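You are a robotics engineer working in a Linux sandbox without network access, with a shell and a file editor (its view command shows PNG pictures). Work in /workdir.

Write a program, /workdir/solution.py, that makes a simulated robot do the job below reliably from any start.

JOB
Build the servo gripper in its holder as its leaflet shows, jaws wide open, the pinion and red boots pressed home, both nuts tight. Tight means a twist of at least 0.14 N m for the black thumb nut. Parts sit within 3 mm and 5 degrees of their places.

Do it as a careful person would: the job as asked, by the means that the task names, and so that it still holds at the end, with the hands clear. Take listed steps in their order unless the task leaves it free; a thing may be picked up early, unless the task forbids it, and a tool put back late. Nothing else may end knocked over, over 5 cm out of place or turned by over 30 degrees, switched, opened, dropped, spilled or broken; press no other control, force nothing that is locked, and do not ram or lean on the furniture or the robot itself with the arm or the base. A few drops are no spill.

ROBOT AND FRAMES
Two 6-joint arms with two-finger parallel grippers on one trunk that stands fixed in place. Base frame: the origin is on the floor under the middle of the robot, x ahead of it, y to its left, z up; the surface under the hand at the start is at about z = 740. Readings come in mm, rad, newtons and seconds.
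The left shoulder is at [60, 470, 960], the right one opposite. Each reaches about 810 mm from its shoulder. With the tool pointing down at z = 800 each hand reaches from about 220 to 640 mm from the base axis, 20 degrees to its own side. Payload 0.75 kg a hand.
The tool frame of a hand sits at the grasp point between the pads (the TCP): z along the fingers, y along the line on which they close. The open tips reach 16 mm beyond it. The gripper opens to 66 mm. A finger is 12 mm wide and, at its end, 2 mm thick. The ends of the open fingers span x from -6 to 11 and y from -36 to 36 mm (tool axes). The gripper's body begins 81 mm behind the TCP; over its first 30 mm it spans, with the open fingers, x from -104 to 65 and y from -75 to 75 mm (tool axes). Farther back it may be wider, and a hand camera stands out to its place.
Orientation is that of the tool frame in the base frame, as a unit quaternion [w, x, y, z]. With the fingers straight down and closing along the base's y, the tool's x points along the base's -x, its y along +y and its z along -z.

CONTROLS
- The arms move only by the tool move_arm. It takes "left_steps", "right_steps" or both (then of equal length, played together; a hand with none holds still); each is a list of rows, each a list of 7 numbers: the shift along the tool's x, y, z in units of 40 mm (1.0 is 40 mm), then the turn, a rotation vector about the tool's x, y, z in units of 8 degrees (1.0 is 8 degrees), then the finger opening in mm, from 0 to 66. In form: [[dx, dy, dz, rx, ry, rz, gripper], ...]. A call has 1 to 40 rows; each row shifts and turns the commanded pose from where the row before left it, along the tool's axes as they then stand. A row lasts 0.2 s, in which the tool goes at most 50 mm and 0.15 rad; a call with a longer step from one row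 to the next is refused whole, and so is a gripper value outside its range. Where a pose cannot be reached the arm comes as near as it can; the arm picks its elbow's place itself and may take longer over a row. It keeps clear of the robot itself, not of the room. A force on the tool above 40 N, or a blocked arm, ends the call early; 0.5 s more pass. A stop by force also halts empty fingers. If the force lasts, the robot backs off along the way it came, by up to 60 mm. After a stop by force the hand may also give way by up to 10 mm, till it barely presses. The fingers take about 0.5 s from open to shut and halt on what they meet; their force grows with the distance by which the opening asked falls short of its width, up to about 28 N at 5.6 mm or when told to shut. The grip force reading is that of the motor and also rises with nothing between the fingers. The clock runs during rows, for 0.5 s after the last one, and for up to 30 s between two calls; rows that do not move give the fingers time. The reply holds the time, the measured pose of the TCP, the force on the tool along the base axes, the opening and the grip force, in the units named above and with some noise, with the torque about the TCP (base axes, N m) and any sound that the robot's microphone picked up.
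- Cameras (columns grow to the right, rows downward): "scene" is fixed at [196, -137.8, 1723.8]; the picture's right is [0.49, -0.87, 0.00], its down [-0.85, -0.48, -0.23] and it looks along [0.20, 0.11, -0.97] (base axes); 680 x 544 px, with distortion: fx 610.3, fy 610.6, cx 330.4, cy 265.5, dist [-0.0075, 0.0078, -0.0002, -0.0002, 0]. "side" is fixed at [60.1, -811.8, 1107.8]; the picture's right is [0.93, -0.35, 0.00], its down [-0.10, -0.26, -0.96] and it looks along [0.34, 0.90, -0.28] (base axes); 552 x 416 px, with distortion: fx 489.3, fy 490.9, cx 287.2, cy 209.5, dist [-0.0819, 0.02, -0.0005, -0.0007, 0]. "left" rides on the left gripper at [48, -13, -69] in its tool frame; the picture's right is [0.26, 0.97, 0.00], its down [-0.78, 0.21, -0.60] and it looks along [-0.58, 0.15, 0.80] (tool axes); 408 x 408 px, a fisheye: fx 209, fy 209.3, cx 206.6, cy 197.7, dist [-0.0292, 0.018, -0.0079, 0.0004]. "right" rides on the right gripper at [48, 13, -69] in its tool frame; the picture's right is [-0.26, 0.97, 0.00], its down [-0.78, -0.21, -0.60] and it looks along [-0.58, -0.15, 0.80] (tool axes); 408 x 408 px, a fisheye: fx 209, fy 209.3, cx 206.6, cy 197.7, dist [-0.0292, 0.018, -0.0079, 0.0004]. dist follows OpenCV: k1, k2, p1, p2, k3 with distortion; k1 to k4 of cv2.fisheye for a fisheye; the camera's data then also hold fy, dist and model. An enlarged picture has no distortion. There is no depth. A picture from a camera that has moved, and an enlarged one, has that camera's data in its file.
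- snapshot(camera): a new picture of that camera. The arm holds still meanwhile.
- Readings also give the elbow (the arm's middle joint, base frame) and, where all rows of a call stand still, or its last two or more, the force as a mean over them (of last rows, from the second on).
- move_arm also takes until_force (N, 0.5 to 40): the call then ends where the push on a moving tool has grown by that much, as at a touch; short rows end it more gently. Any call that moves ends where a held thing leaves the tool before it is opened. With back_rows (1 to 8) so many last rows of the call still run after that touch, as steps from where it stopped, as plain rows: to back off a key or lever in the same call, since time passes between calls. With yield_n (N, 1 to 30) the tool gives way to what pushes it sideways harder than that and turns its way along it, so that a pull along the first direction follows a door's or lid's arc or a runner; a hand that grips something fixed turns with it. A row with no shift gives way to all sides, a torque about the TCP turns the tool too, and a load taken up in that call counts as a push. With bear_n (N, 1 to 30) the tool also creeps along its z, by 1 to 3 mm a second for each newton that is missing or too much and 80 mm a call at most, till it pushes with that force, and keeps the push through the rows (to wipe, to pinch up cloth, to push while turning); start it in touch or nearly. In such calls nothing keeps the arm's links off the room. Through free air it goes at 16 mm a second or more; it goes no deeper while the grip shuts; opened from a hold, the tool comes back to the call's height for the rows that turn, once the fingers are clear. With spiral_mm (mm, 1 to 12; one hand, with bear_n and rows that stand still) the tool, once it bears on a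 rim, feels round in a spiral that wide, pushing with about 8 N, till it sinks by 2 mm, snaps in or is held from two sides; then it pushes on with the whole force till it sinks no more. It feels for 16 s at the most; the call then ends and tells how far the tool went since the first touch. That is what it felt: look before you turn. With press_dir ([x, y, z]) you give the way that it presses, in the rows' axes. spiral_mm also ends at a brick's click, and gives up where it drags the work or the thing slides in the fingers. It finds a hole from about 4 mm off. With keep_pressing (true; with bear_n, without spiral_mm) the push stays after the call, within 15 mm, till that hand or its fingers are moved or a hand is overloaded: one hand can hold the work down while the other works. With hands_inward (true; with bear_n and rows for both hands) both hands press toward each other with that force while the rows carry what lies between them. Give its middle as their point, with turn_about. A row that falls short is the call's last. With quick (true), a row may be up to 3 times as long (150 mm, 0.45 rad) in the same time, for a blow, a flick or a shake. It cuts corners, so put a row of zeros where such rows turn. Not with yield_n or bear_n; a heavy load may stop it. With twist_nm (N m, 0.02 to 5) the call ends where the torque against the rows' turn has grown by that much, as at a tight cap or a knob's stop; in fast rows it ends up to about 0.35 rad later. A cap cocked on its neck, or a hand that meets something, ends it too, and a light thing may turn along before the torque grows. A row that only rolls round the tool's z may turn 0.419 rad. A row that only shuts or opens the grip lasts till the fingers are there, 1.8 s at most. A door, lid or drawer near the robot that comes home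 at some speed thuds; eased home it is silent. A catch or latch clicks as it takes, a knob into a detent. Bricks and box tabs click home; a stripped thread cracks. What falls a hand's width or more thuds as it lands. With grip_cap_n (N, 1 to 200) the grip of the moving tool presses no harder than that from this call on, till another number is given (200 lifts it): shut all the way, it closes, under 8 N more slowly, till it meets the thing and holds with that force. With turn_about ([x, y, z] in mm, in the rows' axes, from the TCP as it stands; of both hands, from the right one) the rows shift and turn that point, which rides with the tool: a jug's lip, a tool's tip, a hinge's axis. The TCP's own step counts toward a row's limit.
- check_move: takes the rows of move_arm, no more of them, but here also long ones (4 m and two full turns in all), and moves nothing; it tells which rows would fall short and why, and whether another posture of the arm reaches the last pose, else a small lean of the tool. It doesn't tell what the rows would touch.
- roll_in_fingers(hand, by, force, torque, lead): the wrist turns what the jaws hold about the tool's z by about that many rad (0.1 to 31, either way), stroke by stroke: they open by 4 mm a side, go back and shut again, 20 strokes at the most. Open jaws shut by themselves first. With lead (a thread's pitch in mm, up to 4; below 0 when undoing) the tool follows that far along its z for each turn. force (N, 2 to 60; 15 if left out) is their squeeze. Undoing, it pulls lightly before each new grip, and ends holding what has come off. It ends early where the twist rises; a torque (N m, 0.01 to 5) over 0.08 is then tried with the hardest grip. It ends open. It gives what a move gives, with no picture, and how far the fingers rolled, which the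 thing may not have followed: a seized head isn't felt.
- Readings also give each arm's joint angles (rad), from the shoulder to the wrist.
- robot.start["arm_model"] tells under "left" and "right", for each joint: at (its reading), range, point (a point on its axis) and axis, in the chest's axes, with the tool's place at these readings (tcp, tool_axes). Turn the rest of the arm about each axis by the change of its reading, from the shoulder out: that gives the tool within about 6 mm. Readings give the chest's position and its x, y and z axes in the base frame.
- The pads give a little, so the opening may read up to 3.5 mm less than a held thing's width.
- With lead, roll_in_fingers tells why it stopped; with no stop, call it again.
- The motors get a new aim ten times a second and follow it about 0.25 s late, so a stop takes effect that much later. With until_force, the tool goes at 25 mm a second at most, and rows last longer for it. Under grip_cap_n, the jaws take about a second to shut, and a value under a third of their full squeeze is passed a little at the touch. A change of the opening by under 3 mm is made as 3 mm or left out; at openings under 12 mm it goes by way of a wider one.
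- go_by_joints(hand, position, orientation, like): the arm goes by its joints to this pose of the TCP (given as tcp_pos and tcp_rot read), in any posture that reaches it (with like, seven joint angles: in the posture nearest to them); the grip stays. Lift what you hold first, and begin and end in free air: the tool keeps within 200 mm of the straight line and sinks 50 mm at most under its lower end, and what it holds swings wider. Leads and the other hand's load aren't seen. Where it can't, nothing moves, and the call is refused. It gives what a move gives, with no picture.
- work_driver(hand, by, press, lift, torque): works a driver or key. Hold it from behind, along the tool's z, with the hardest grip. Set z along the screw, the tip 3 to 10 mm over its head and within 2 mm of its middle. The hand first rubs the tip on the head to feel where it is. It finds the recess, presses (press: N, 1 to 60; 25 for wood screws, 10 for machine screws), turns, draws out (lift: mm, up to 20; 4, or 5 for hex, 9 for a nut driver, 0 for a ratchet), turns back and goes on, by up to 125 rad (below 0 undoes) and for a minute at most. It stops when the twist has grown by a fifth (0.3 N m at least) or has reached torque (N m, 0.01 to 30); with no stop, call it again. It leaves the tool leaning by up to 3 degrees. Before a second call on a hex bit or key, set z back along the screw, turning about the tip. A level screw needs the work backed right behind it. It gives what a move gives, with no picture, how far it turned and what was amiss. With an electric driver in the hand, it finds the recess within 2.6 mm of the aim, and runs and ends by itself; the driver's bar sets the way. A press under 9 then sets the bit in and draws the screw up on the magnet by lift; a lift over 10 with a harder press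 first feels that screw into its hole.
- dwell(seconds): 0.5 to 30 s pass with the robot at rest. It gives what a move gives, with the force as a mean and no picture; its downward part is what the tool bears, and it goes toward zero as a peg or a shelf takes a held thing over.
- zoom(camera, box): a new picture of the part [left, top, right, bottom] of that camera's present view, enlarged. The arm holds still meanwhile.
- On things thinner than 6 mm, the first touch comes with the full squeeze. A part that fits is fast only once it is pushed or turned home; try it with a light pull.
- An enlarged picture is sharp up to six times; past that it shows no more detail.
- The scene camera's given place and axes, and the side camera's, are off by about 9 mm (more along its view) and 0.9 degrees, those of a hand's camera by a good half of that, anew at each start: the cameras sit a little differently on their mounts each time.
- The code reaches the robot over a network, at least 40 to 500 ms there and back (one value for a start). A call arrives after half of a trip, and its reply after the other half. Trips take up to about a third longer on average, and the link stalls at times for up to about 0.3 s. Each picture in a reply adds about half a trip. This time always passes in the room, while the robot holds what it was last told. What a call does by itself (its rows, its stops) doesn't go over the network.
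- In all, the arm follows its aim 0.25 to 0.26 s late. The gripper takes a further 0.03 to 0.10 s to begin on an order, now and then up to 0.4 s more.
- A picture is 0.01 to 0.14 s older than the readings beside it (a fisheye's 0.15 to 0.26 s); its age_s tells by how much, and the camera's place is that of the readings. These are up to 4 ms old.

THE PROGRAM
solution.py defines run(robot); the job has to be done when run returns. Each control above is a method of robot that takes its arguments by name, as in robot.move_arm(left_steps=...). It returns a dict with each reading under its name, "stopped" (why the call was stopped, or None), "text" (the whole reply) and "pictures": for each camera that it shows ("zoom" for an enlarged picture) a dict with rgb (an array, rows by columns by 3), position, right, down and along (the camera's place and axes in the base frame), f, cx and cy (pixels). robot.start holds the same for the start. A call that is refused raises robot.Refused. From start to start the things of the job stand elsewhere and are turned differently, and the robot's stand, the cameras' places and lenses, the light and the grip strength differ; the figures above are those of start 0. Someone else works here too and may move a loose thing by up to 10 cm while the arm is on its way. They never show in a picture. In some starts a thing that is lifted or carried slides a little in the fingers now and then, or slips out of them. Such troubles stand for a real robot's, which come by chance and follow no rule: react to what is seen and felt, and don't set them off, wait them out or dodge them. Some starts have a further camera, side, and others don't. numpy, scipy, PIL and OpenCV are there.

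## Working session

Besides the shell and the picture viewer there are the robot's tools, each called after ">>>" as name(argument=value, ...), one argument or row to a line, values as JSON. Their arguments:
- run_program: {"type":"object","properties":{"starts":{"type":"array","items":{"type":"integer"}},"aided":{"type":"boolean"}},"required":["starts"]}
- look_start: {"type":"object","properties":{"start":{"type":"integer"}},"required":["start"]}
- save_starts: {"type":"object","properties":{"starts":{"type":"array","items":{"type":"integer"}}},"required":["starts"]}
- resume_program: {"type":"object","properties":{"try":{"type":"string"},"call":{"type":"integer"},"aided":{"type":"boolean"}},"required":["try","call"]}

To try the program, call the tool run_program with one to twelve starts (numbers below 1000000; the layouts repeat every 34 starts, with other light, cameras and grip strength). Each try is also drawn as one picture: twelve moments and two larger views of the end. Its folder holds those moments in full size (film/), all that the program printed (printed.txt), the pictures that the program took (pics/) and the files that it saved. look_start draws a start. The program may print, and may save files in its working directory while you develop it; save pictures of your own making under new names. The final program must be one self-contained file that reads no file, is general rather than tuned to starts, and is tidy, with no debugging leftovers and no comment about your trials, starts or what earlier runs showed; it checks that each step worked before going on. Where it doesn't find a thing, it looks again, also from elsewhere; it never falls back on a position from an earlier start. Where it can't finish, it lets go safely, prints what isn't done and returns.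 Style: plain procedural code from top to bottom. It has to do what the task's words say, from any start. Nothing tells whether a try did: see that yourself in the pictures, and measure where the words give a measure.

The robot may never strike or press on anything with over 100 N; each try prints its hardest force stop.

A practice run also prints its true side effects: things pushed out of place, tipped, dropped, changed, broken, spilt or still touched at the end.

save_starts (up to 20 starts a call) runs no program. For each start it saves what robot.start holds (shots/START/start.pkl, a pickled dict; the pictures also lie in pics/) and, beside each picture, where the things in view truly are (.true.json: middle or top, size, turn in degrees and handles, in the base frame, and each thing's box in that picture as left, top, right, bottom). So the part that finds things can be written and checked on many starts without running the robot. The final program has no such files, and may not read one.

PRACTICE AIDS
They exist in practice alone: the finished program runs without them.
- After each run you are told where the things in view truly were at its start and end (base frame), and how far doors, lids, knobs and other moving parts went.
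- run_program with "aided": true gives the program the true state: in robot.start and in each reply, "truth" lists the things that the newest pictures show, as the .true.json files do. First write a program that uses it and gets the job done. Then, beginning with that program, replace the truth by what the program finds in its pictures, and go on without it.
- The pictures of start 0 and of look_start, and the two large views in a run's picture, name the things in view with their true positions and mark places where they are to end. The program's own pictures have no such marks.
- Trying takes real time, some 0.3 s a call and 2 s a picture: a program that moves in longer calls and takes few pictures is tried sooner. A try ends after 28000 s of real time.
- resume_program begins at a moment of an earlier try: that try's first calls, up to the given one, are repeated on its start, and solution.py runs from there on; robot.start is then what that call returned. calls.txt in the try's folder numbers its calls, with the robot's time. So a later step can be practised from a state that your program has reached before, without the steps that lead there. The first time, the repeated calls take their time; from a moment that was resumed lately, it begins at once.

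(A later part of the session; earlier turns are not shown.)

```bash
cd /workdir && cat src/j_handling.py
```

```text
# ---------------------------------------------------------------------------
# Taking parts and setting them down
# ---------------------------------------------------------------------------

LOOK_HEIGHT = 45.0

# The shifts and turns of the tool frame in which a part can slide between the pads.
ALONG_PADS = np.array([1, 0, 1, 0, 1, 0])

# How far a part is dragged, how far under its top the fingertips aim, and how many newtons they bear down.
DRAG_LENGTH, DRAG_DEPTH, DRAG_FORCE = 60.0, 4.0, 3.0

# The hardest squeeze for each kind, in newtons. A rubber boot has to stay open for its post.
SQUEEZE = {kind: 200 for kind in HOLDS} | {"boot": 9}


def held_shape(arm):
    """The shape of the held part. A rubber boot is as narrow as the fingers squash it."""
    if arm["holds"]["kind"] != "boot":
        return SHAPES[arm["holds"]["kind"]]
    across = arm["in hand"][1, :3]
    return squashed(SHAPES["boot"], np.trunc(across / 0.9) if max(abs(across)) > 0.9 else across, arm["opening"] + 0.3)


def look_in_hand(work, arm, mm, degrees):
    """Find how the part sits in the fingers, searching farther if it has slid. Tells whether it was found."""
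    kind, shape, before = arm["holds"]["kind"], held_shape(arm), arm["in hand"]
    tool, best = inverse(true_mount(work, arm)), {"found": 0.0}
    pivot = tool @ shift(TIP)
    about_up = (true_tool(work, arm)[2, :3] if arm["grasp"]["use"] == "askew" else np.zeros(3)) * 15 * DEG
    for mm, degrees, turns in ((mm, degrees, 1), (7, 9, 5)):
        view = take_view(work, arm["hand"], apply(true_tool(work, arm) @ before, shape["corners"]), 3 + 2 * mm)
        starts = [np.eye(4)] + [turn(axis * k) for axis in (np.array([0, degrees * DEG, 0]), about_up)
                                for k in range(-turns, turns + 1) if k and axis.any()]
        screens = hand_screens(work, view, load=False)
        screens += placed(inverse(true_camera(work, view)) @ holder_pose(work), built_bodies(work))
        fit = locate(view, [(shape, tool @ before)], pivot,
                     spread([mm, 0.8, mm], [1.0 + 8 * about_up.any(), 2 * degrees, 1.0 + 8 * about_up.any()]), screens,
                     [about(pivot, start) for start in starts], 2.5 * mm, 2 + turns,
                     colour_weigher(work, view, arm["holds"]))
        note("in hand", "found %.2f n %d" % (fit["found"], fit["count"]), six(from_six(fit["six"])))  #D
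        sketch(view, "in hand", [(shape, fit["motion"] @ tool @ before)], screens)  #D
        if fit["count"] > 20 and fit["found"] > best["found"] + 0.04:
            best = fit
        if best["found"] > max(1.3 * EDGES_NEEDED[kind], 0.8 * arm["best found"]):
            break
    if best["found"] < max(EDGES_NEEDED[kind], 0.55 * arm["best found"]):
        return False
    arm["in hand"], arm["best found"] = about(shift(TIP), from_six(best["six"])) @ before, best["found"]
    return True


def grasp_pose(work, arm, part, grasp):
    """Where the tool has to be for the grasp and how far it may open; or None, if the grasp does not work there."""
    kind, bodies = part["kind"], obstacles(work, but=part)
    choices = [(*best_hold(work, arm, kind, part["pose"], grasp, bodies, gap - less, True, room - less), gap, more)
               for gap, room, more in APPROACHES for less in (0, 1)]
    cost, part["pose"], gap, _ = min(choices, key=lambda choice: choice[0] + choice[3])
    return None if cost > 29 else (part["pose"] @ grasp["pose"], min(grasp["width"] + 2 * gap, WIDE_OPEN))


def grip(work, arm, kind):
    """Shut the fingers on a part. Gives their opening."""
    set_grip(work, arm, 0, 2, grip_cap_n=SQUEEZE[kind])
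    for _ in range(3 if SQUEEZE[kind] < 28 else 0):
        before = arm["opening"]
        if before - set_grip(work, arm, 0, 2) < 0.6:
            break
    return arm["opening"]


def hover_over(work, arm, part, grasp):
    """Bring the hand over a loose part and look where it lies now. Gives the grasp's pose and opening, or None."""
    approach = grasp_pose(work, arm, part, grasp)
    for _ in range(3):
        if approach is None:
            break
        travel(work, arm, lifted(approach[0], LOOK_HEIGHT), WIDE_OPEN)
        off = look_at_part(work, arm["hand"], part, 5, 8)
        if off is not None and off > 2:
            off = look_at_part(work, arm["hand"], part, 1.5, 3)
        if off is None:
            lose(part)
            break
        approach = grasp_pose(work, arm, part, grasp)
        if approach is not None and np.linalg.norm(miss(work, arm, approach[0])[1]) < 35 * DEG:
            return approach
    return None


def squared_up(in_hand):
    """A box that is gripped askew turns till its nearest face lies against a pad."""
    normal = max([*in_hand[:3, :3].T, *-in_hand[:3, :3].T], key=lambda normal: normal[1])
    return about(shift(TIP), turn(unit(np.cross(normal, [0, 1, 0])) * np.arccos(min(normal[1], 1)))) @ in_hand


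def pick_up(work, arm, part, grasp):
    """Take a loose part and lift it off the table. Tells whether it is seen in the fingers."""
    make_room(work, arm)
    approach = hover_over(work, arm, part, grasp)
    if approach is None:
        return False
    pose, opening = approach
    glide(work, arm, lifted(pose, 24), 6.0, opening)
    if settle(work, arm, pose, (14, 5, 0)):
        look_at_part(work, arm["hand"], part, 1.5, 3)
        width = grip(work, arm, part["kind"])
        note("gripped", width, grasp["width"], truth(part["kind"]))  #D
        if max(grasp["width"] * (1 if grasp["use"] == "build" else 0.6) - 5.5, 0.3) < width < grasp["width"] + 1.5:
            slip = to_six(inverse(true_tool(work, arm) @ shift(TIP)) @ part["pose"] @ grasp["pose"] @ shift(TIP))
            note("slip", six(from_six(slip)))  #D
            in_hand = about(shift(TIP), from_six(slip * ALONG_PADS)) @ inverse(grasp["pose"])
            has_turned = width < grasp["width"] - (9 if part["kind"] == "boot" else 4)
            arm.update({"holds": part, "width": width, "grasp": grasp, "best found": 0.0,
                        "in hand": squared_up(in_hand) if has_turned else in_hand})
            part["state"] = "held"
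            glide(work, arm, lifted(true_tool(work, arm), 25), 6.0)
            return look_in_hand(work, arm, 1.0, 1.5)
        set_grip(work, arm, opening)
    glide(work, arm, within_reach(arm, lifted(true_tool(work, arm), 30)), 8.0)
    lose(part)
    return False


def carrying_to(arm, pose):
    """Where the tool has to be for the held part to have this pose."""
    return pose @ inverse(arm["in hand"])


def hold_for(work, arm, pose):
    """The cost of having the held part at a pose, and the pose, turned as its symmetry allows and as the hand needs it.

    The hold counts as the planned one unless the part has slid in the fingers.
    """
    grasp = arm["grasp"]
    slid = to_six(inverse(grasp["pose"] @ shift(TIP)) @ inverse(arm["in hand"]) @ shift(TIP))
    if np.linalg.norm(slid[[3, 5]]) < 11 * DEG:
        slid = slid * ALONG_PADS
    if np.linalg.norm(slid[:3]) > 5.5 or np.linalg.norm(slid[3:]) > 5 * DEG:
        grasp = dict(grasp, pose=grasp["pose"] @ about(shift(TIP), from_six(slid)))
    return best_hold(work, arm, arm["holds"]["kind"], pose, grasp, obstacles(work), RELEASE_GAP - 1, lenient=True)


def let_go(work, arm, width):
    """Open the fingers a little and draw them off upward."""
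    ease_off(work, arm)
    start = true_tool(work, arm)
    set_grip(work, arm, min(width + 2 * RELEASE_GAP + 2, WIDE_OPEN), grip_cap_n=200)
    note("opened", miss(work, arm, start)[0].round(1), arm["force"].round())  #D
    arm.update(holds=None, bound=False)
    nudge(work, arm, lifted(start, 8))
    glide(work, arm, within_reach(arm, lifted(start, 40)), 8.0)


def any_spot(work, arm):
    """The best pose on the free mat for the part as it is held."""
    part = arm["holds"]
    as_taken = shift(-part["pose"][:3, 3]) @ part["pose"]
    choices = [(hold_for(work, arm, spot)[0] + 8 * (rest is as_taken), spot) for place in free_places(work, part)[:6]
               for rest in [*RESTS[part["kind"]], as_taken] for spot in lying_at(work, part["kind"], place, [rest], 30)]
    return min(choices, key=lambda choice: choice[0], default=(0, part["pose"]))[1]


def lower_onto(work, arm, spot, seen):
    """Lower the held part onto a spot of the table. Tells whether it got there or met something on the way."""
    pose = carrying_to(arm, spot)
    lowest = apply(pose, np.vstack([HAND_CORNERS, finger_points(arm["width"])]))[:, 2].min()
    pose = lifted(pose, max(0.0, table_height(work) + 1 - lowest))
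    if seen:
        sink(work, arm, pose, (14, 4))
    arm["bound"] = True
    sink(work, arm, pose, (-2.5,) if seen else np.arange(25.5, -3, -4))
    return arm["force"][2] > 7 or miss(work, arm, pose)[0][2] > -5


def set_down(work, arm, spot=None):
    """Stand the held part on the table; by touch alone, if it is not seen in the fingers.

    A boot that was held askew is looked for anew, since it is easily taken for one that lies a quarter turn off.
    """
    part = arm["holds"]
    for tries_left in (3, 2, 1, 0):
        if spot is None or hold_for(work, arm, spot)[0] > 29:
            spot = any_spot(work, arm)
        spot = hold_for(work, arm, spot)[1]
        travel(work, arm, lifted(carrying_to(arm, spot), 30))
        seen = look_in_hand(work, arm, 2.5, 4)
        if tries_left > 1 and hold_for(work, arm, spot)[0] > 29:
            continue
        if lower_onto(work, arm, spot, seen) or not tries_left:
            break
        note("SET DOWN SHORT", six(spot))  #D
        work["shunned"].append(middle_of(part["kind"], spot)[:2])
        arm["bound"], spot = False, None
    let_go(work, arm, max(arm["width"], arm["grasp"]["width"] - 1))
    part.update(state="loose", pose=spot)
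    sure = seen and (part["kind"], arm["grasp"]["use"]) != ("boot", "askew")
    if not sure or look_at_part(work, arm["hand"], part, 3, 6) is None:
        lose(part)


def plan_drag(work, part):
    """The arm, its tool's pose and the shift that best draw a part to that arm's side by its top; or None."""
    shape, bodies = SHAPES[part["kind"]], obstacles(work, but=part)
    corners, fingers = apply(part["pose"], shape["corners"]), finger_points(0)
    top = corners[corners[:, 2] > corners[:, 2].max() - 1.5]
    spots = [top.mean(axis=0)] + [(top.mean(axis=0) + top[pick(top[:, 1])]) / 2 for pick in (np.argmin, np.argmax)]
    turns = [tool_along(heading * DEG, lean * DEG) @ turn_z(roll * DEG)
             for heading in range(-90, 91, 5) for lean in range(15, 61, 3) for roll in range(0, 360, 20)]
    on_tip = np.array([turned @ shift(-fingers[np.argmin(fingers @ turned[2, :3])]) for turned in turns])
    best = (np.inf, None)
    for arm, spot in itertools.product(work["arms"].values(), spots):
        tools, way = shift(spot) @ on_tip, np.array([0, -arm["way"] * DRAG_LENGTH, 0])
        costs = sum(posture_cost(arm, shift(share * way - DRAG_DEPTH * UP) @ tools, True) / 2 for share in (0, 1))
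        costs += 3 * (spot is not spots[0])
        for k in np.argsort(costs)[:1500]:
            cost = costs[k]
            for slid in (shift(share * way - DRAG_DEPTH / 2 * UP) for share in (0, 0.3, 0.6, 1)):
                own = (shape, slid @ lifted(part["pose"], -2))
                cost += crowding_cost(work, bodies, own, slid @ tools[k], 0, 3.5) / 4 if cost < best[0] else 0
            best = (cost, (arm, tools[k], way)) if cost < best[0] else best
    note("drag", part["kind"], "%.1f" % best[0], best[1] and (best[1][0]["hand"], describe({"pose": best[1][1]})))  #D
    return best[1]


def drag_out(work, part):
    """Draw a part that no grasp gets at sideways, under the shut fingertips. Tells whether there was room to try."""
    drag = plan_drag(work, part)
    if drag is None:
        return False
    (arm, tool, way), middle = drag, middle_of(part["kind"], part["pose"])
    make_room(work, arm)
    travel(work, arm, within_reach(arm, lifted(tool, LOOK_HEIGHT)), WIDE_OPEN)
    if all(look_at_part(work, arm["hand"], part, mm, 3) is not None for mm in (5, 1.5)):
        tool = shift(middle_of(part["kind"], part["pose"]) - middle) @ tool
        glide(work, arm, lifted(tool, 24), 6.0, 0)
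        if settle(work, arm, lifted(tool, 4), (10, 0)):
            arm["bound"] = True
            sink(work, arm, tool, (-DRAG_DEPTH,))
            peek(work, "drag", middle)  #D
            follow(work, arm, straight(arm, tool, shift(way) @ tool, 4.0) + pressing_lead(arm, DRAG_FORCE))
            note("dragged", miss(work, arm, shift(way) @ tool)[0].round(1), arm["force"].round())  #D
            peek(work, "dragged", middle + way)  #D
            ease_off(work, arm)
            arm["bound"] = False
        glide(work, arm, within_reach(arm, lifted(true_tool(work, arm), 30)), 8.0)
    lose(part)
    return True


def free_hands(work):
    """After a slip or a failed try: set down what the fingers still pinch, and go clear."""
    for arm in work["arms"].values():
        while arm["holds"]:
            part, arm["width"] = arm["holds"], 0.0
            try:
                ease_off(work, arm)
                arm["bound"] = False
                if set_grip(work, arm, 0, 3) > 1.0:
                    arm["width"] = arm["opening"]
                    glide(work, arm, within_reach(arm, lifted(true_tool(work, arm), 25)), 6.0)
                    set_down(work, arm)
                else:
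                    arm["holds"] = None
                    lose(part)
            except Slipped:
                continue
        arm["bound"] = False
        rise(work, arm)
```

```bash
cd /workdir && cat src/h_planning.py
```

```text
# ---------------------------------------------------------------------------
# Planning: which hand takes a part, and how, so that it can also build it in
# ---------------------------------------------------------------------------

# For each kind: how many turns about its z leave it the same, and the ways that it can be set down.
# The first of these is how it comes.
SYMMETRY = {"holder": 1, "servo": 1, "plate": 2, "pinion": 24, "rack": 1, "cover": 2, "nut": 24, "boot": 2}
RESTS = {kind: [np.eye(4)] for kind in SYMMETRY}
RESTS["servo"] += [turn_x(np.pi / 2), turn_x(-np.pi / 2)]
RESTS["pinion"] += [turn_y(33 * DEG)]
RESTS["rack"] += [turn_x(-18 * DEG)]
RESTS["nut"] += [turn_y(55 * DEG), turn_y(105 * DEG)]
RESTS["boot"] = [turn_y(-np.pi / 2), turn_x(np.pi / 2), np.eye(4)]

APPROACH_GAP, TIGHT_GAP, RELEASE_GAP, HAND_ROOM = 6.0, 3.5, 3.0, 9.0
TIGHT_COST, DETOUR_COST, FAILURE_COST = 4.0, 4.0, 3.0

# Ever tighter ways to get at a part: the gap from it to each finger, the room round the hand, and the cost.
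APPROACHES = [(APPROACH_GAP, HAND_ROOM, 0.0), (TIGHT_GAP, HAND_ROOM, TIGHT_COST), (TIGHT_GAP, 3.5, 4 * TIGHT_COST)]
LIMIT_MARGINS = np.array([0.16, 0.045, 0.16, 0.16, 0.16, 0.16])

# How far ahead of the shoulder the wrist and the hand keep clear of the robot's body,
# and the ledge that stands out from it: how far under the shoulder, and how far out.
WRIST_AHEAD, HAND_AHEAD = 160.0, 100.0
LEDGE_UNDER, LEDGE_OUT = 80.0, 28.0

# Where the fingertips may take a part to build it in: x, y, the z of their lowest corner,
# the heading across the closing line, the width, and a cost.
HOLDS = {
    "servo": [(x, 0, 25, 0, 20, 0.04 * abs(x)) for x in (-8, 0, 10)] + [(0, 0, 29.5, 90, 40, 2.0)],
    "plate": [(x, 0, 6.2, 0, 49.2, 0.04 * x) for x in (21, 30)] + [(48.2, 0, 5.5, 90, 3.5, 3.5)]
             + [(0, STUD_Y, 5.5, heading, 16, 2 + abs(heading - 90) / 25) for heading in (70, 90, 110)],
    "pinion": [(0, 0, 15, 0, 12, 0)],
    "rack": [(0, 0, 23, 0, 16, 0), (0, 0, 23, 90, 12, 0.2), (0, 0, 36, 0, 16, 1), (0, 0, 36, 90, 12, 1.2)],
    "cover": [(0, y, 2.2, 90, 36, 0.04 * y) for y in (0, 12, 20, 27)],
    "nut": [(0, 0, 7, 0, 21.4, 0)],
    "boot": [(0, 0, 10, 0, 22.5, 0), (0, 0, 10, 90, 18.5, 0.3)],
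}

# Where a part may be pinched from any side just to move it: the point, the closing axis and the width.
PINCHES = {
    "servo": [((0, 0, 34), "x", 40), ((0, 0, 11), "x", 40), ((0, 0, 17), "y", 20), ((8, 0, 17), "z", 35)],
    "plate": [((42, y, 2), "z", 4) for y in (-33, 33)] + [((25, 37, 2), "z", 4), ((-25, 37, 2), "z", 4)],
    "pinion": [((0, 0, 19), "y", 12), ((0, 0, 8), "y", 25), ((0, 0, 12.5), "z", 25)],
    "rack": [((0, 0, z), axis, width) for z in (25, 42) for axis, width in (("x", 12), ("y", 16))]
            + [((-25, 16, 4), "y", 9), ((-25, 16, 4), "z", 8)],
    "cover": [((0, y, 4), "x", 36) for y in (0, 25)] + [((11, 15, 4), "z", 8), ((0, 36, 4), "z", 8)],
    "nut": [((0, 0, 11), "y", 21.4), ((0, 0, 8), "z", 16)],
    "boot": [((0, 0, 12), "x", 18.5), ((0, 0, 12), "y", 22.5), ((0, 0, 12), "z", 23.7)],
}
CLOSING_ALONG = {"x": turn_z(np.pi / 2), "y": np.eye(4), "z": turn_x(np.pi / 2)}


def grasps_in(frame, holds, leans, use="build"):
    """Poses of the tool in the part's frame, each with the width that it grips, a cost and its use."""
    grasps = []
    for x, y, z, heading, width, cost in holds:
        for lean in leans * DEG:
            place = frame @ shift(x, y, z + np.cos(lean) + 5.1 * abs(np.sin(lean)))
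            for flipped in (False, True):
                pose = place @ tool_along(heading * DEG, lean, flipped) @ shift(-TIP)
                grasps.append({"pose": pose, "width": width, "cost": cost + (lean / 0.7) ** 2, "use": use})
    return grasps


def askew_grasps(frame, x, z, length, width, costs):
    """Grasps at any heading on a box, which may turn as they shut. The costs are for 10 to 40 degrees off square."""
    holds = [(x, 0, z, a, width * abs(np.cos(a * DEG)) + length * abs(np.sin(a * DEG)),
              costs[min(a % 90, -a % 90) // 10 - 1]) for a in range(0, 180, 10) if a % 90]
    return grasps_in(frame, holds, np.arange(-50, 51, 10), "askew")


def clearance(bodies, points, enough):
    """The least distance of the points from the bodies, up to what is enough."""
    least = enough
    for shape, pose in bodies:
        own = (points - pose[:3, 3]) @ pose[:3, :3]
        near = np.all((own > shape["low"] - enough) & (own < shape["high"] + enough), axis=1)
        if near.any():
            least = min(least, depth_outside(shape["solids"], own[near]).min())
    return least


def shuts_freely(kind, grasp):
    """Whether the fingers meet the part with their pads first."""
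    return all(clearance([(SHAPES[kind], inverse(grasp["pose"]))], finger_points(grasp["width"] + 2 * gap), 2) > least
               for gap, least in ((1, -0.3), (2.5, 0.5), (4, 1.2), (APPROACH_GAP, 1.2)))


def grasps_for(kind):
    grasps = grasps_in(np.eye(4), HOLDS[kind], np.arange(0 if SYMMETRY[kind] > 2 else -70, 71, 5))
    for (point, axis, width), angle, roll in itertools.product(PINCHES[kind], np.arange(0, 360, 10) * DEG, (0, np.pi)):
        pose = shift(point) @ CLOSING_ALONG[axis] @ turn_y(angle) @ turn_z(roll) @ shift(2 * UP - TIP)
        grasps.append({"pose": pose, "width": width, "cost": 1.5, "use": "move"})
    if kind == "boot":
        grasps += askew_grasps(turn_y(np.pi / 2), -12, -3, 23.7, 22.5, (9, 26, 30, 20))
    if kind == "nut":
        grasps += grasps_in(turn_x(np.pi), [(0, 0, -13.5, 0, 21.4, 1.5)], np.arange(0, 61, 10), "move")
    if kind == "rack":
        grasps += askew_grasps(np.eye(4), 0, 36, 12, 16, (3, 3, 3, 3))
    if kind == "cover":
        holds = [(0, y, 2.2, 90 + off, (36 + 11 * abs(np.sin(off * DEG))) / np.cos(off * DEG), 4 + abs(off) / 3)
                 for y in (0, 20) for off in (-30, -20, -10, 10, 20, 30)]
        grasps += grasps_in(np.eye(4), holds, np.arange(-60, 61, 10), "askew")
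    return [grasp for grasp in grasps if shuts_freely(kind, grasp)]


GRASPS = {kind: grasps_for(kind) for kind in HOLDS}
TURNS = {kind: np.array([turn_z(2 * np.pi * k / count) for k in range(count)]) for kind, count in SYMMETRY.items()}


def posture_cost(arm, pose, lenient=False):
    """How near a pose, or each of an array of them, takes the arm to its limits; infinite beyond them."""
    joints, wrist = joints_for(arm, pose), wrist_of(arm, pose)
    reach, bend = np.linalg.norm(wrist, axis=-1), joints[..., 4]
    room = (np.minimum(joints - arm["limits"][:, 0], arm["limits"][:, 1] - joints) / LIMIT_MARGINS).min(axis=-1)
    ahead, up = (pose[..., k, :3] @ HAND_CORNERS.T + pose[..., k, 3:] - arm["shoulder"][k] for k in (0, 2))
    hand = (ahead - np.clip(-up - LEDGE_UNDER, 0, LEDGE_OUT)).min(axis=-1)
    from_body = np.minimum(wrist[..., 0] - WRIST_AHEAD, hand - HAND_AHEAD)
    works = (room > 0.2) & (reach < UPPER_ARM + FOREARM - 1) & (from_body > -15)
    if not lenient:
        works &= (room > 1) & (reach < SAFE_REACH + 6) & (from_body > 0)
        works &= (bend > 0.25) & (np.abs(joints[..., 3]) < 1.8)
    excess = np.maximum([(reach - 550) / 28, (0.6 - bend) / 0.3, (3 - room) / 1.5, (25 - from_body) / 20], 0)
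    return np.where(works, np.sum(excess ** 2, axis=0), np.inf)


def obstacles(work, but=None, fixtures=True):
    """Everything that stands on the table, as bodies in the room."""
    kit = placed(holder_pose(work), built_bodies(work, but)) + loose_bodies(work, but)
    return kit + work["fixtures"] if fixtures else kit


def swept(points, heights):
    return np.vstack([points + height * UP for height in heights])


def crowding_cost(work, bodies, own, pose, opening, room=HAND_ROOM):
    """How near the hand comes to things on its way down to the pose; infinite where it would touch."""
    over_table = apply(pose, HAND_CORNERS)[:, 2].min() - table_height(work)
    if over_table < 10 or abs(pose[2, 1]) > 0.75:
        return np.inf
    fingers = swept(apply(pose, finger_points(opening)), (0, 5, 11, 25))
    if fingers[:, 2].min() < table_height(work) + 0.5 or clearance([own], fingers, 2) < 1.2:
        return np.inf
    finger_room = clearance(bodies, fingers, 5)
    hand_room = clearance(bodies + [own], swept(apply(pose, HAND_POINTS), (0, 30)), 25) if finger_room > 0.9 else 0
    if hand_room < room:
        return np.inf
    return (((25 - hand_room) / 12) ** 2 + ((5 - finger_room) / 3.5) ** 2
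            + (max(60 - over_table, 0) / 35) ** 2 + (pose[2, 1] / 0.3) ** 2)


def best_hold(work, arm, kind, pose, grasp, bodies, gap, lenient=False, room=HAND_ROOM):
    """The cheapest way to hold a part at a pose by a grasp: its cost, and the pose as it is then turned.

    Lenient, it gives the least bad one where a planned hold has just ceased to work.
    """
    turned = pose @ TURNS[kind]
    tools = turned @ grasp["pose"]
    costs, best = posture_cost(arm, tools, lenient), (np.inf, pose)
    for failed in work["failed"]:
        if failed["kind"] == kind and failed["hand"] == arm["hand"]:
            costs += FAILURE_COST * np.all(np.abs(tools - failed["tool"]) < [0.3, 0.3, 0.3, 15], axis=(1, 2))
    for k in np.argsort(costs):
        if costs[k] >= best[0]:
            break
        crowding = crowding_cost(work, bodies, (SHAPES[kind], pose), tools[k], grasp["width"] + 2 * gap, room)
        cost = costs[k] + (min(crowding, 30) if lenient else crowding)
        best = (cost, turned[k]) if cost < best[0] else best
    return best


def centre_of(kind):
    return (SHAPES[kind]["low"] + SHAPES[kind]["high"]) / 2


def middle_of(kind, pose):
    return apply(pose, centre_of(kind))


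def apart(kind, pose, other):
    """The shift and the turn from one pose of a part to another, as small as its symmetry lets them be."""
    turned = inverse(pose) @ other @ TURNS[kind]
    return to_six(turned[np.argmax(np.trace(turned, axis1=1, axis2=2))])


def resting(work, kind, pose):
    """The pose, moved up or down onto the table."""
    return lifted(pose, table_height(work) - apply(pose, SHAPES[kind]["corners"])[:, 2].min())


def laid_flat(work, kind, pose):
    """The pose, set level on the table if it nearly lies so on one of its sides; else None."""
    normals = hull_planes(apply(pose, SHAPES[kind]["corners"]))[:, :3]
    own_axes = np.vstack([pose[:3, :3].T, -pose[:3, :3].T])
    for sides in (own_axes, normals):
        down = sides[np.argmin(sides[:, 2])]
        level = about(shift(middle_of(kind, pose)), turn(np.cross(UP, down))) @ pose
        if down[2] < -np.cos(6 * DEG) and abs(resting(work, kind, level)[2, 3] - level[2, 3]) < 3.5:
            return resting(work, kind, level)
    return None


def lying_at(work, kind, place, rests, step):
    """Poses of a part that rests with its middle over a place, turned by every step of so many degrees."""
    poses = []
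    for rest in rests:
        period = 360 / SYMMETRY[kind] if abs(rest[2, 2]) > 0.99 else 360
        for angle in np.arange(0, period if period > 30 else 1, step) * DEG:
            poses.append(resting(work, kind, shift(*place[:2], 0) @ turn_z(angle) @ rest @ shift(-centre_of(kind))))
    return poses


def free_places(work, part):
    """Patches of the mat that have room for the part, the best first."""
    bodies, corners = obstacles(work, but=part), SHAPES[part["kind"]]["corners"] - centre_of(part["kind"])
    radius = max(np.linalg.norm(apply(rest, corners)[:, :2], axis=1).max() for rest in RESTS[part["kind"]])
    places = []
    for x, y in itertools.product(np.arange(*REACHED[:2], 15), np.arange(*REACHED[2:], 15)):
        if mat_room(work, x, y) > radius + 8 and all(np.hypot(x - a, y - b) > 45 for a, b in work["shunned"]):
            column = np.array([[x, y, table_height(work) + z] for z in (3, 12)])
            room = clearance(bodies, column, radius + 35) - radius
            places += [(0.08 * np.hypot(x - 340, y) - room, x, y)] if room > 10 else []
    chosen = []
    for _, x, y in sorted(places):
        if len(chosen) < 12 and all(np.hypot(x - a, y - b) > 50 for a, b in chosen):
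            chosen.append((x, y))
    return chosen


def holds_for(work, part):
    """Each arm with each of the part's grasps."""
    return list(itertools.product(work["arms"].values(), GRASPS[part["kind"]]))


def hold_costs(work, part, pose, gap, uses, lenient=False, room=HAND_ROOM):
    """The cost of each hold, with the part at a pose."""
    bodies = obstacles(work, but=part)
    costs = np.array([best_hold(work, arm, part["kind"], pose, grasp, bodies, gap, lenient, room)[0]
                      if grasp["use"] in uses else np.inf for arm, grasp in holds_for(work, part)])
    return np.where(costs < 29, costs, np.inf)


def pick_costs(work, part):
    """The hold costs of a part where it lies; where it is hard to get at, also with less room than is usual."""
    as_it_came = abs((part["pose"] @ inverse(RESTS[part["kind"]][0]))[2, 2]) > 0.99
    uses = ("build", "move", "askew") if as_it_came else ("build", "move")
    costs = np.inf
    for gap, room, more in APPROACHES:
        if np.min(costs) > more + 1:
            costs = np.minimum(costs, hold_costs(work, part, part["pose"], gap, uses, more > 0, room) + more)
    return costs


def rests_for(work, part):
    """The ways to set a part down: those of its kind, and as it lies."""
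    flat, rests = laid_flat(work, part["kind"], part["pose"]), RESTS[part["kind"]]
    if flat is None or any(flat[2, :3] @ rest[2, :3] > 0.99 for rest in rests):
        return rests
    return [*rests, shift(-flat[:3, 3]) @ flat]


def spot_costs(work, part):
    """Poses in which to set the part down, and for each the hold costs as if nothing stood near it."""
    kind, grasps = part["kind"], GRASPS[part["kind"]]
    tools = TURNS[kind][:, None] @ np.array([grasp["pose"] for grasp in grasps])
    places, spots, costs = free_places(work, part), [], []
    for index, rest in enumerate(rests_for(work, part)):
        own = (SHAPES[kind], resting(work, kind, rest))
        alone = np.array([[crowding_cost(work, [], own, own[1] @ tool, grasp["width"] + 2 * APPROACH_GAP)
                           for tool, grasp in zip(row, grasps)] for row in tools]) + 2.0 * (index > 0)
        works = alone < np.inf
        for spot in (spot for place in places for spot in lying_at(work, kind, place, [rest], 30)):
            each = np.array([alone] * len(HANDS))
            each[:, works] += [posture_cost(arm, spot @ tools[works]) for arm in work["arms"].values()]
            spots.append(spot)
            costs.append(each.min(axis=1).ravel())
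    return spots, np.array(costs)


def cheapest_route(at_part, at_spots, at_seat, for_moving):
    """The cost of the cheapest way to the seat, its first hold, and its pairs of spot and hold on the way."""
    holding, lying = [at_seat], []
    for _ in range(3):
        lying.append((at_spots + holding[-1]).min(axis=1))
        holding.append((at_spots + lying[-1][:, None]).min(axis=0) + for_moving)
    totals = at_part + np.array(holding)
    stops, first = np.unravel_index(np.argmin(totals), totals.shape)
    route, hold = [], first
    for left in reversed(range(stops)):
        spot = np.argmin(at_spots[:, hold] + lying[left])
        route.append((spot, hold))
        hold = np.argmin(at_spots[spot] + holding[left])
        route.append((spot, hold))
    return totals.min(), first, route


def plan(work, part, seat, detour=False):
    """The next move of a part, or None: its cost, arm, grasp and the spot to set the part down (None: its seat)."""
    holds = holds_for(work, part)
    own = np.array([grasp["cost"] for _, grasp in holds])
    at_part, at_seat = pick_costs(work, part), hold_costs(work, part, seat, RELEASE_GAP, ("build",)) + own
    if at_seat.min() == np.inf:
        at_seat = hold_costs(work, part, seat, RELEASE_GAP, ("build",), lenient=True) + own
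    direct = at_part + at_seat + 100 * detour
    best = (direct.min(), *holds[np.argmin(direct)], None)
    if at_seat.min() + DETOUR_COST < best[0] and at_part.min() < np.inf:
        spots, at_spots = spot_costs(work, part)
        bodies, checked = obstacles(work, but=part), set()
        for _ in range(300 if spots else 0):
            cost, first, route = cheapest_route(at_part, at_spots, at_seat, DETOUR_COST + own / 2)
            if detour and not route:
                at_seat = np.where(np.arange(len(holds)) == first, np.inf, at_seat)
                continue
            if cost >= best[0] - 0.7:
                break
            for spot, hold in set(route) - checked:
                arm, grasp = holds[hold]
                among_others = best_hold(work, arm, part["kind"], spots[spot], grasp, bodies, APPROACH_GAP)[0]
                more = max(among_others - at_spots[spot, hold], 0)
                at_spots[spot, hold] += more
                cost += more
            checked |= set(route)
            if cost < best[0]:
                best = (cost, *holds[first], spots[route[0][0]])
                legs = len(route) // 2  #D
    note("plan", part["kind"], "part %.1f seat %.1f direct %.1f best %.1f" % (at_part.min(), at_seat.min(), direct.min(), best[0]), best[1]["hand"], best[2]["use"], describe(best[2]), None if best[3] is None else (legs, six(best[3])))  #D
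    return best if best[0] < 100 else None
```

```bash
cd /workdir && cat src/g_motion.py; cat t94.py; cat t90.py
```

```text
# ---------------------------------------------------------------------------
# Moving. A joint stands still until its command leads it by the friction band,
# so each command is sent that far ahead, in the direction that the joint goes.
# ---------------------------------------------------------------------------

FRICTION_BAND = np.array([0.002, 0.0165, 0.006, 0.003, 0.004, 0.003])
RESTING_LEAD = FRICTION_BAND * [1, 0.7, 1, 1, 1, 1]
STIFFNESS = np.array([75, 245, 225, 60, 70, 10]) * 1000.0
LANDING_SCATTER = np.array([0.0008, 0.001, 0.004, 0.002, 0.0015, 0.002])
SAFE_REACH = 592.0
WIDE_OPEN = 66.0
ROW_UNITS = np.array([40, 40, 40, 8 * DEG, 8 * DEG, 8 * DEG])


class Slipped(Exception):
    """The part has left the fingers."""


def point_slopes(arm, joints, point):
    """The Jacobian for a point that rides with the tool."""
    slopes = jacobian(arm, joints)
    slopes[:3] += np.cross(slopes[3:].T, tool_pose(arm, joints)[:3, :3] @ point).T
    return slopes


def pressing_lead(arm, newtons, point=TIP):
    """How far each command has to lead its joint for the point to press straight down."""
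    return -newtons * point_slopes(arm, arm["joints"], point)[2] / STIFFNESS


def send(work, arm, commands, openings, **options):
    """Play joint commands, one to a row. Gives why it stopped, or None.

    Rows are relative, so the arm's slack (how far its command leads it) is kept count of.
    Unless the hand is bound by what it touches, the slack lies within the friction band.
    """
    before = arm["joints"]
    poses = [tool_pose(arm, joints) for joints in [before + arm["slack"], *commands]]
    rows = []
    for start, end, opening in zip(poses, poses[1:], np.broadcast_to(openings, len(commands))):
        step = to_six(inverse(start) @ end)
        count = int(max(np.linalg.norm(step[:3]) / 48, np.linalg.norm(step[3:]) / 0.14)) + 1
        stages = [between(start, end, share) for share in np.linspace(0, 1, count + 1)]
        rows += [[*map(float, to_six(inverse(a) @ b) / ROW_UNITS), float(np.clip(opening, 0, WIDE_OPEN))]
                 for a, b in zip(stages, stages[1:])]
    for first in range(0, len(rows), 40):
        reply = work["robot"].move_arm(**{arm["hand"] + "_steps": rows[first:first + 40]}, **options)
        for each in work["arms"].values():
            take_readings(each, reply)
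        work["heard"] += reply.get("heard") or ""
        if reply["stopped"]:
            break
    arm["grip"], arm["slack"] = rows[-1][6], commands[-1] - arm["joints"]
    if reply["stopped"]:
        arm["slack"] = pressing_lead(arm, max(arm["force"][2], 0))
    if arm["force"][2] < 9 and not arm["bound"]:
        arm["slack"] = np.clip(arm["slack"], -FRICTION_BAND, FRICTION_BAND)
    if arm["holds"] and arm["grip"] == 0:
        if arm["opening"] < arm["width"] / 2 or "left the tool" in (reply["stopped"] or ""):
            raise Slipped
    return reply["stopped"]


def leads_for(arm, path):
    """For each step of a path in joint angles, the lead that overcomes the friction."""
    lead, leads = np.clip(arm["slack"], -RESTING_LEAD, RESTING_LEAD), []
    for row in range(1, len(path)):
        ahead = path[min(row + 1, len(path) - 1)] - path[row - 1]
        lead = np.where(np.abs(ahead) > 0.0003, np.sign(ahead) * FRICTION_BAND, lead)
        leads.append(lead)
    return np.array(leads)


def follow(work, arm, path, opening=None):
    """Go through true joint angles, one to a row."""
    path = np.vstack([arm["joints"], np.array(path) - joint_errors(work, arm)])
    leads = leads_for(arm, path)
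    stopped = send(work, arm, path[1:] + leads, arm["grip"] if opening is None else opening)
    if not stopped and arm["force"][2] < 6.5 and not arm["bound"]:
        went_far = np.abs(path[-1] - path[0]).max() > 0.25
        trust = np.clip(np.abs(arm["joints"] - path[0]) / 0.012, 0, 0.6) + 0.4 * went_far
        arm["slack"] += trust * (leads[-1] - arm["slack"])
    return stopped


def paced(arm, joints_at, pace, least=1):
    """Joint angles along a way that runs from 0 to 1, at no more than pace mm a row, eased at both ends."""
    shares = np.linspace(0, 1, 25)
    joints = np.unwrap([joints_at(share) for share in shares], axis=0)
    poses = [tool_pose(arm, q) for q in joints]
    steps = np.array([to_six(inverse(a) @ b) for a, b in zip(poses, poses[1:])])
    effort = np.max([np.linalg.norm(steps[:, :3], axis=1) / pace,
                     np.linalg.norm(steps[:, 3:], axis=1) / min(0.115, pace / 150),
                     np.abs(np.diff(joints, axis=0)).max(axis=1) / 0.2], axis=0)
    effort = np.concatenate([[0], np.cumsum(effort + 1e-9)])
    speeds = np.ones(max(least, int(np.ceil(effort[-1] + (1 if effort[-1] > 3 else 0)))))
    speeds[[0, -1]] = 0.5 if effort[-1] > 3 else 1
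    along = np.interp(np.cumsum(speeds) / speeds.sum() * effort[-1], effort, shares)
    return np.column_stack([np.interp(along, shares, column) for column in joints.T])


def within_reach(arm, pose, reach=SAFE_REACH):
    """The pose, drawn level toward the shoulder as far as the reach needs."""
    wrist = wrist_of(arm, pose)
    excess = np.hypot(*wrist[:2]) - np.sqrt(max(reach ** 2 - wrist[2] ** 2, 1))
    return shift(-max(excess, 0) * unit(wrist * [1, 1, 0])) @ pose


def reachable_joints(arm, pose):
    return joints_for(arm, within_reach(arm, pose, UPPER_ARM + FOREARM - 3))


def straight(arm, start, end, pace):
    return paced(arm, lambda share: reachable_joints(arm, between(start, end, share)), pace)


def glide(work, arm, pose, pace, opening=None):
    """Straight to a true pose of the tool."""
    return follow(work, arm, straight(arm, true_tool(work, arm), pose, pace), opening)


def miss(work, arm, pose, point=None):
    """How far the point (by default between the fingertips) and the tool's turn are from the pose."""
    tool, point = true_tool(work, arm), TIP if point is None else point
    return apply(pose, point) - apply(tool, point), to_six(pose @ inverse(tool))[3:]


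def sparing_step(arm, slopes, wanted):
    """The joint step for a small motion. A joint that moves lands a little off, so any that can be spared stays put."""
    choices = []
    for moving in itertools.product((0, 1), repeat=6):
        free = slopes * moving
        step = np.linalg.solve(free.T @ free + 900 * np.eye(6), free.T @ wanted)
        scatter = LANDING_SCATTER * np.where(step * arm["slack"] > 0, 1.0, 1.5) * np.linalg.norm(free, axis=0)
        choices.append((np.sum((slopes @ step - wanted) ** 2) + np.sum(scatter ** 2), step))
    return min(choices, key=lambda choice: choice[0])[1]


def nudge(work, arm, pose, point=TIP, pace=5.0):
    """A short move."""
    joints, scale = true_joints(work, arm), 1 / np.array([0.4, 0.4, 1.0, 0.7 * DEG, 0.7 * DEG, 0.4 * DEG])
    offset, angle = miss(work, arm, pose, point)
    step = sparing_step(arm, point_slopes(arm, joints, point) * scale[:, None], np.concatenate([offset, angle]) * scale)
    if np.abs(step).max() > 0.06:
        return glide(work, arm, pose, pace)
    count = int(np.linalg.norm(offset) / pace) + 1
    return follow(work, arm, [joints + step * (row + 1) / count for row in range(count)])


def take_aim(work, arm, pose, point, mm, radius):
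    """Hover where a stroke of the shoulder alone leads to the pose, true to so many mm within the radius."""
    scale = np.array([1 / mm, 1 / mm, 0, 0.25 / mm / DEG, 0.25 / mm / DEG, radius / mm])
    for attempt in range(12):
        joints = true_joints(work, arm)
        slopes, wanted = point_slopes(arm, joints, point), np.concatenate(miss(work, arm, pose, point))
        swing = slopes[:, 1] / slopes[2, 1]
        left_over = (wanted - swing * wanted[2]) * scale
        note(" aim", (wanted - swing * wanted[2])[:2].round(2), (wanted[3:] / DEG).round(1), "h %.1f" % -wanted[2])  #D
        if np.linalg.norm(left_over) < 1.2 + 0.12 * attempt and 1 < -wanted[2] < 8:
            return
        step = sparing_step(arm, (slopes - np.outer(swing, slopes[2])) * scale[:, None], left_over)
        height = slopes[2] @ step - wanted[2]
        if not 2 < height < 7:
            step[1] = (4 - height) / slopes[2, 1]
        follow(work, arm, [joints + step])


def swing_by(work, arm, height, point):
    """Up or down by the shoulder alone, which keeps the tool on one arc."""
    joints, count = true_joints(work, arm), int(abs(height) / 3) + 1
    step = np.eye(6)[1] * height / point_slopes(arm, joints, point)[2, 1]
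    return follow(work, arm, [joints + step * (row + 1) / count for row in range(count)])


def rub(work, arm, pose, point, radius, newtons=3.0):
    """Bear down lightly and circle in on the pose. The shoulder only presses; the other joints steer."""
    joints, steers = true_joints(work, arm), np.array([1, 0, 1, 1, 1, 1])
    scale = np.array([1, 1, 3, 30, 30, 10 + radius])
    slopes = point_slopes(arm, joints, point) * steers * scale[:, None]
    offset, angle = miss(work, arm, pose, point)
    path = [arm["joints"]]
    for row in range(24):
        circling = 2.2 * (1 - row / 23) * np.array([np.cos(1.1 * row), np.sin(1.1 * row)])
        wanted = np.array([*(offset[:2] + circling), 0, 0, 0, angle[2]]) * scale
        path.append(arm["joints"] + np.linalg.solve(slopes.T @ slopes + 300 * np.eye(6), slopes.T @ wanted))
    leads = np.where(steers, leads_for(arm, np.array(path)), FRICTION_BAND) + pressing_lead(arm, newtons, point)
    return send(work, arm, path[1:] + leads, arm["grip"])


def sink(work, arm, pose, heights, point=TIP):
    """Down to heights over a pose, stage by stage, till something is in the way."""
    for height in heights:
        stopped = nudge(work, arm, lifted(pose, height), point)
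        note("sink", height, miss(work, arm, lifted(pose, height), point)[0].round(1), arm["force"].round())  #D
        if stopped or arm["force"][2] > 9:
            break


def settle(work, arm, pose, heights):
    """Like sink, and on till the fingertips are at the pose. Tells whether they got there."""
    sink(work, arm, pose, heights)
    for _ in range(3):
        offset = miss(work, arm, pose)[0]
        if arm["force"][2] > 9 or np.abs(offset).max() < 1.6:
            break
        nudge(work, arm, pose)
        note("settle", miss(work, arm, pose)[0].round(1), arm["force"].round())  #D
    return arm["force"][2] <= 9 and np.abs(miss(work, arm, pose)[0]).max() < 3


def set_grip(work, arm, opening, rows=1, **options):
    send(work, arm, [arm["joints"] + arm["slack"]] * rows, opening, **options)
    return arm["opening"]


def press_down(work, arm, newtons, point):
    """Press straight down where the hand is."""
    arm["bound"] = True
    lead = pressing_lead(arm, newtons, point)
    start, end = arm["joints"] + arm["slack"], arm["joints"] + lead + np.sign(lead) * FRICTION_BAND * [0, 1, 0, 0, 0, 0]
    return send(work, arm, [(start + end) / 2, end, end], arm["grip"])


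def ease_off(work, arm):
    """Take back whatever push the hand has, without moving it."""
    send(work, arm, [arm["joints"] + arm["slack"] * share for share in (0.5, 0)], arm["grip"])


def lowest_point(arm, pose):
    points = [HAND_CORNERS, finger_points(arm["opening"])]
    if arm["holds"]:
        points.append(apply(arm["in hand"], SHAPES[arm["holds"]["kind"]]["corners"]))
    return (np.vstack(points) @ pose[2, :3]).min() + pose[2, 3]


def travel_height(work):
    tops = [apply(pose, shape["corners"])[:, 2].max() for shape, pose in built_bodies(work)]
    return table_height(work) + max(tops) + 18


def at_travel_height(work, arm, pose):
    return within_reach(arm, lifted(pose, max(0.0, travel_height(work) - lowest_point(arm, pose))))


def rise(work, arm):
    """Straight up till hand and load clear everything on the table."""
    for _ in range(3):
        start = true_tool(work, arm)
        if lowest_point(arm, start) > travel_height(work) - 7:
            break
        glide(work, arm, at_travel_height(work, arm, start), 18.0)


def travel(work, arm, pose, opening=None):
    """Up, over by the joints, and down to the pose."""
    rise(work, arm)
    first, last = at_travel_height(work, arm, true_tool(work, arm)), at_travel_height(work, arm, pose)
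    begin, end = reachable_joints(arm, first), reachable_joints(arm, last)
    loosen(work, arm, end)
    begin[5] += 2 * np.pi * np.round((true_joints(work, arm)[5] - begin[5]) / (2 * np.pi))

    def over(share):
        joints = begin + share * (end - begin)
        raised_joints = reachable_joints(arm, at_travel_height(work, arm, tool_pose(arm, joints)))
        return joints + wrap(raised_joints - joints)

    legs = [paced(arm, over, 38.0)]
    if np.linalg.norm(last[:3, 3] - pose[:3, 3]) > 1:
        legs.append(straight(arm, last, pose, 18.0))
    stopped = follow(work, arm, np.vstack([*legs, legs[-1][-1]]), opening)
    if stopped or np.linalg.norm(miss(work, arm, pose)[0]) > 12:  #D
        note("TRAVEL SHORT", stopped, miss(work, arm, pose))  #D
    return stopped


def tool_along(heading, lean, flipped=False):
    """The tool pointing down, leaning toward the heading; flipped, its camera is on the upper side."""
    return turn_z(heading) @ turn_y(np.pi - lean) @ turn_z(np.pi * flipped)


def park(work, arm):
    """Out of the way of the other arm and of the scene camera."""
    place = arm["shoulder"] + [235, 0, 70]
    pose = shift(place) @ tool_along(0, 0)
    if np.linalg.norm(true_tool(work, arm)[:3, 3] - place) > 40:
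        travel(work, arm, pose, None if arm["holds"] else WIDE_OPEN)


def make_room(work, arm=None):
    """Park every arm but the given one."""
    for other in work["arms"].values():
        if other is not arm:
            park(work, other)


from t90 import *
import time
DEV['log']=None
work=layout26(); part=work['parts'][-1]; t=time.time()
arm,tool,way=plan_drag(work,part); print(time.time()-t,joints_for(arm,tool),clearance(obstacles(work,but=part),apply(tool,finger_points(0)),20),clearance(obstacles(work,but=part),apply(tool,HAND_POINTS),30))
from t42 import *
def layout26():
    T=[dict(name=n,centre=[x,y,0],yaw=a) for n,x,y,a in (('gripper housing',535,-5,-90),('gripper servo',632,-168,-171),('guide plate',522,118,-80),('gripper cover',432,-109,-115),('rack jaw',320,47,159),('rack jaw',336,-85,-80),('pinion',396,16,86),('finger boot',345,127,-165),('black thumb nut',604,-100,170),('finger boot',338,-169,-139),('black thumb nut',628,15,-116))]
    t33.all_truth=lambda n:T
    return setup2(26)
if __name__=='__main__':
  work=layout26()
  part=work['parts'][-1]
  print(pick_costs(work,part).min())
  for label,bodies in (('all',obstacles(work,but=part)),('no plate',[b for b in obstacles(work,but=part) if b[0] is not SHAPES['plate']])):
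    rows=[]; print(label)
    for arm,g in holds_for(work,part):
        tools=part['pose']@TURNS['nut']@g['pose']; PC=posture_cost(arm,tools,True)
        for tool,pc in zip(tools,PC):
            if not np.isfinite(pc): continue
            over=apply(tool,HAND_CORNERS)[:,2].min()-table_height(work)
            if over<5: continue
            f=swept(apply(tool,finger_points(g['width']+7)),(0,5,11,25))
            if f[:,2].min()<table_height(work): continue
            fr=clearance(bodies,f,5); hr=clearance(bodies,swept(apply(tool,HAND_POINTS),(0,30)),25)
            rows.append((min(hr,fr*5),hr,fr,float(pc),over,np.linalg.norm(wrist_of(arm,tool)),f[:,2].min()-table_height(work),arm['hand'],g['use'],describe(dict(pose=tool))))
    for r in sorted(rows,reverse=True)[:6]: print(np.round(r[1:7],1),*r[7:])
```

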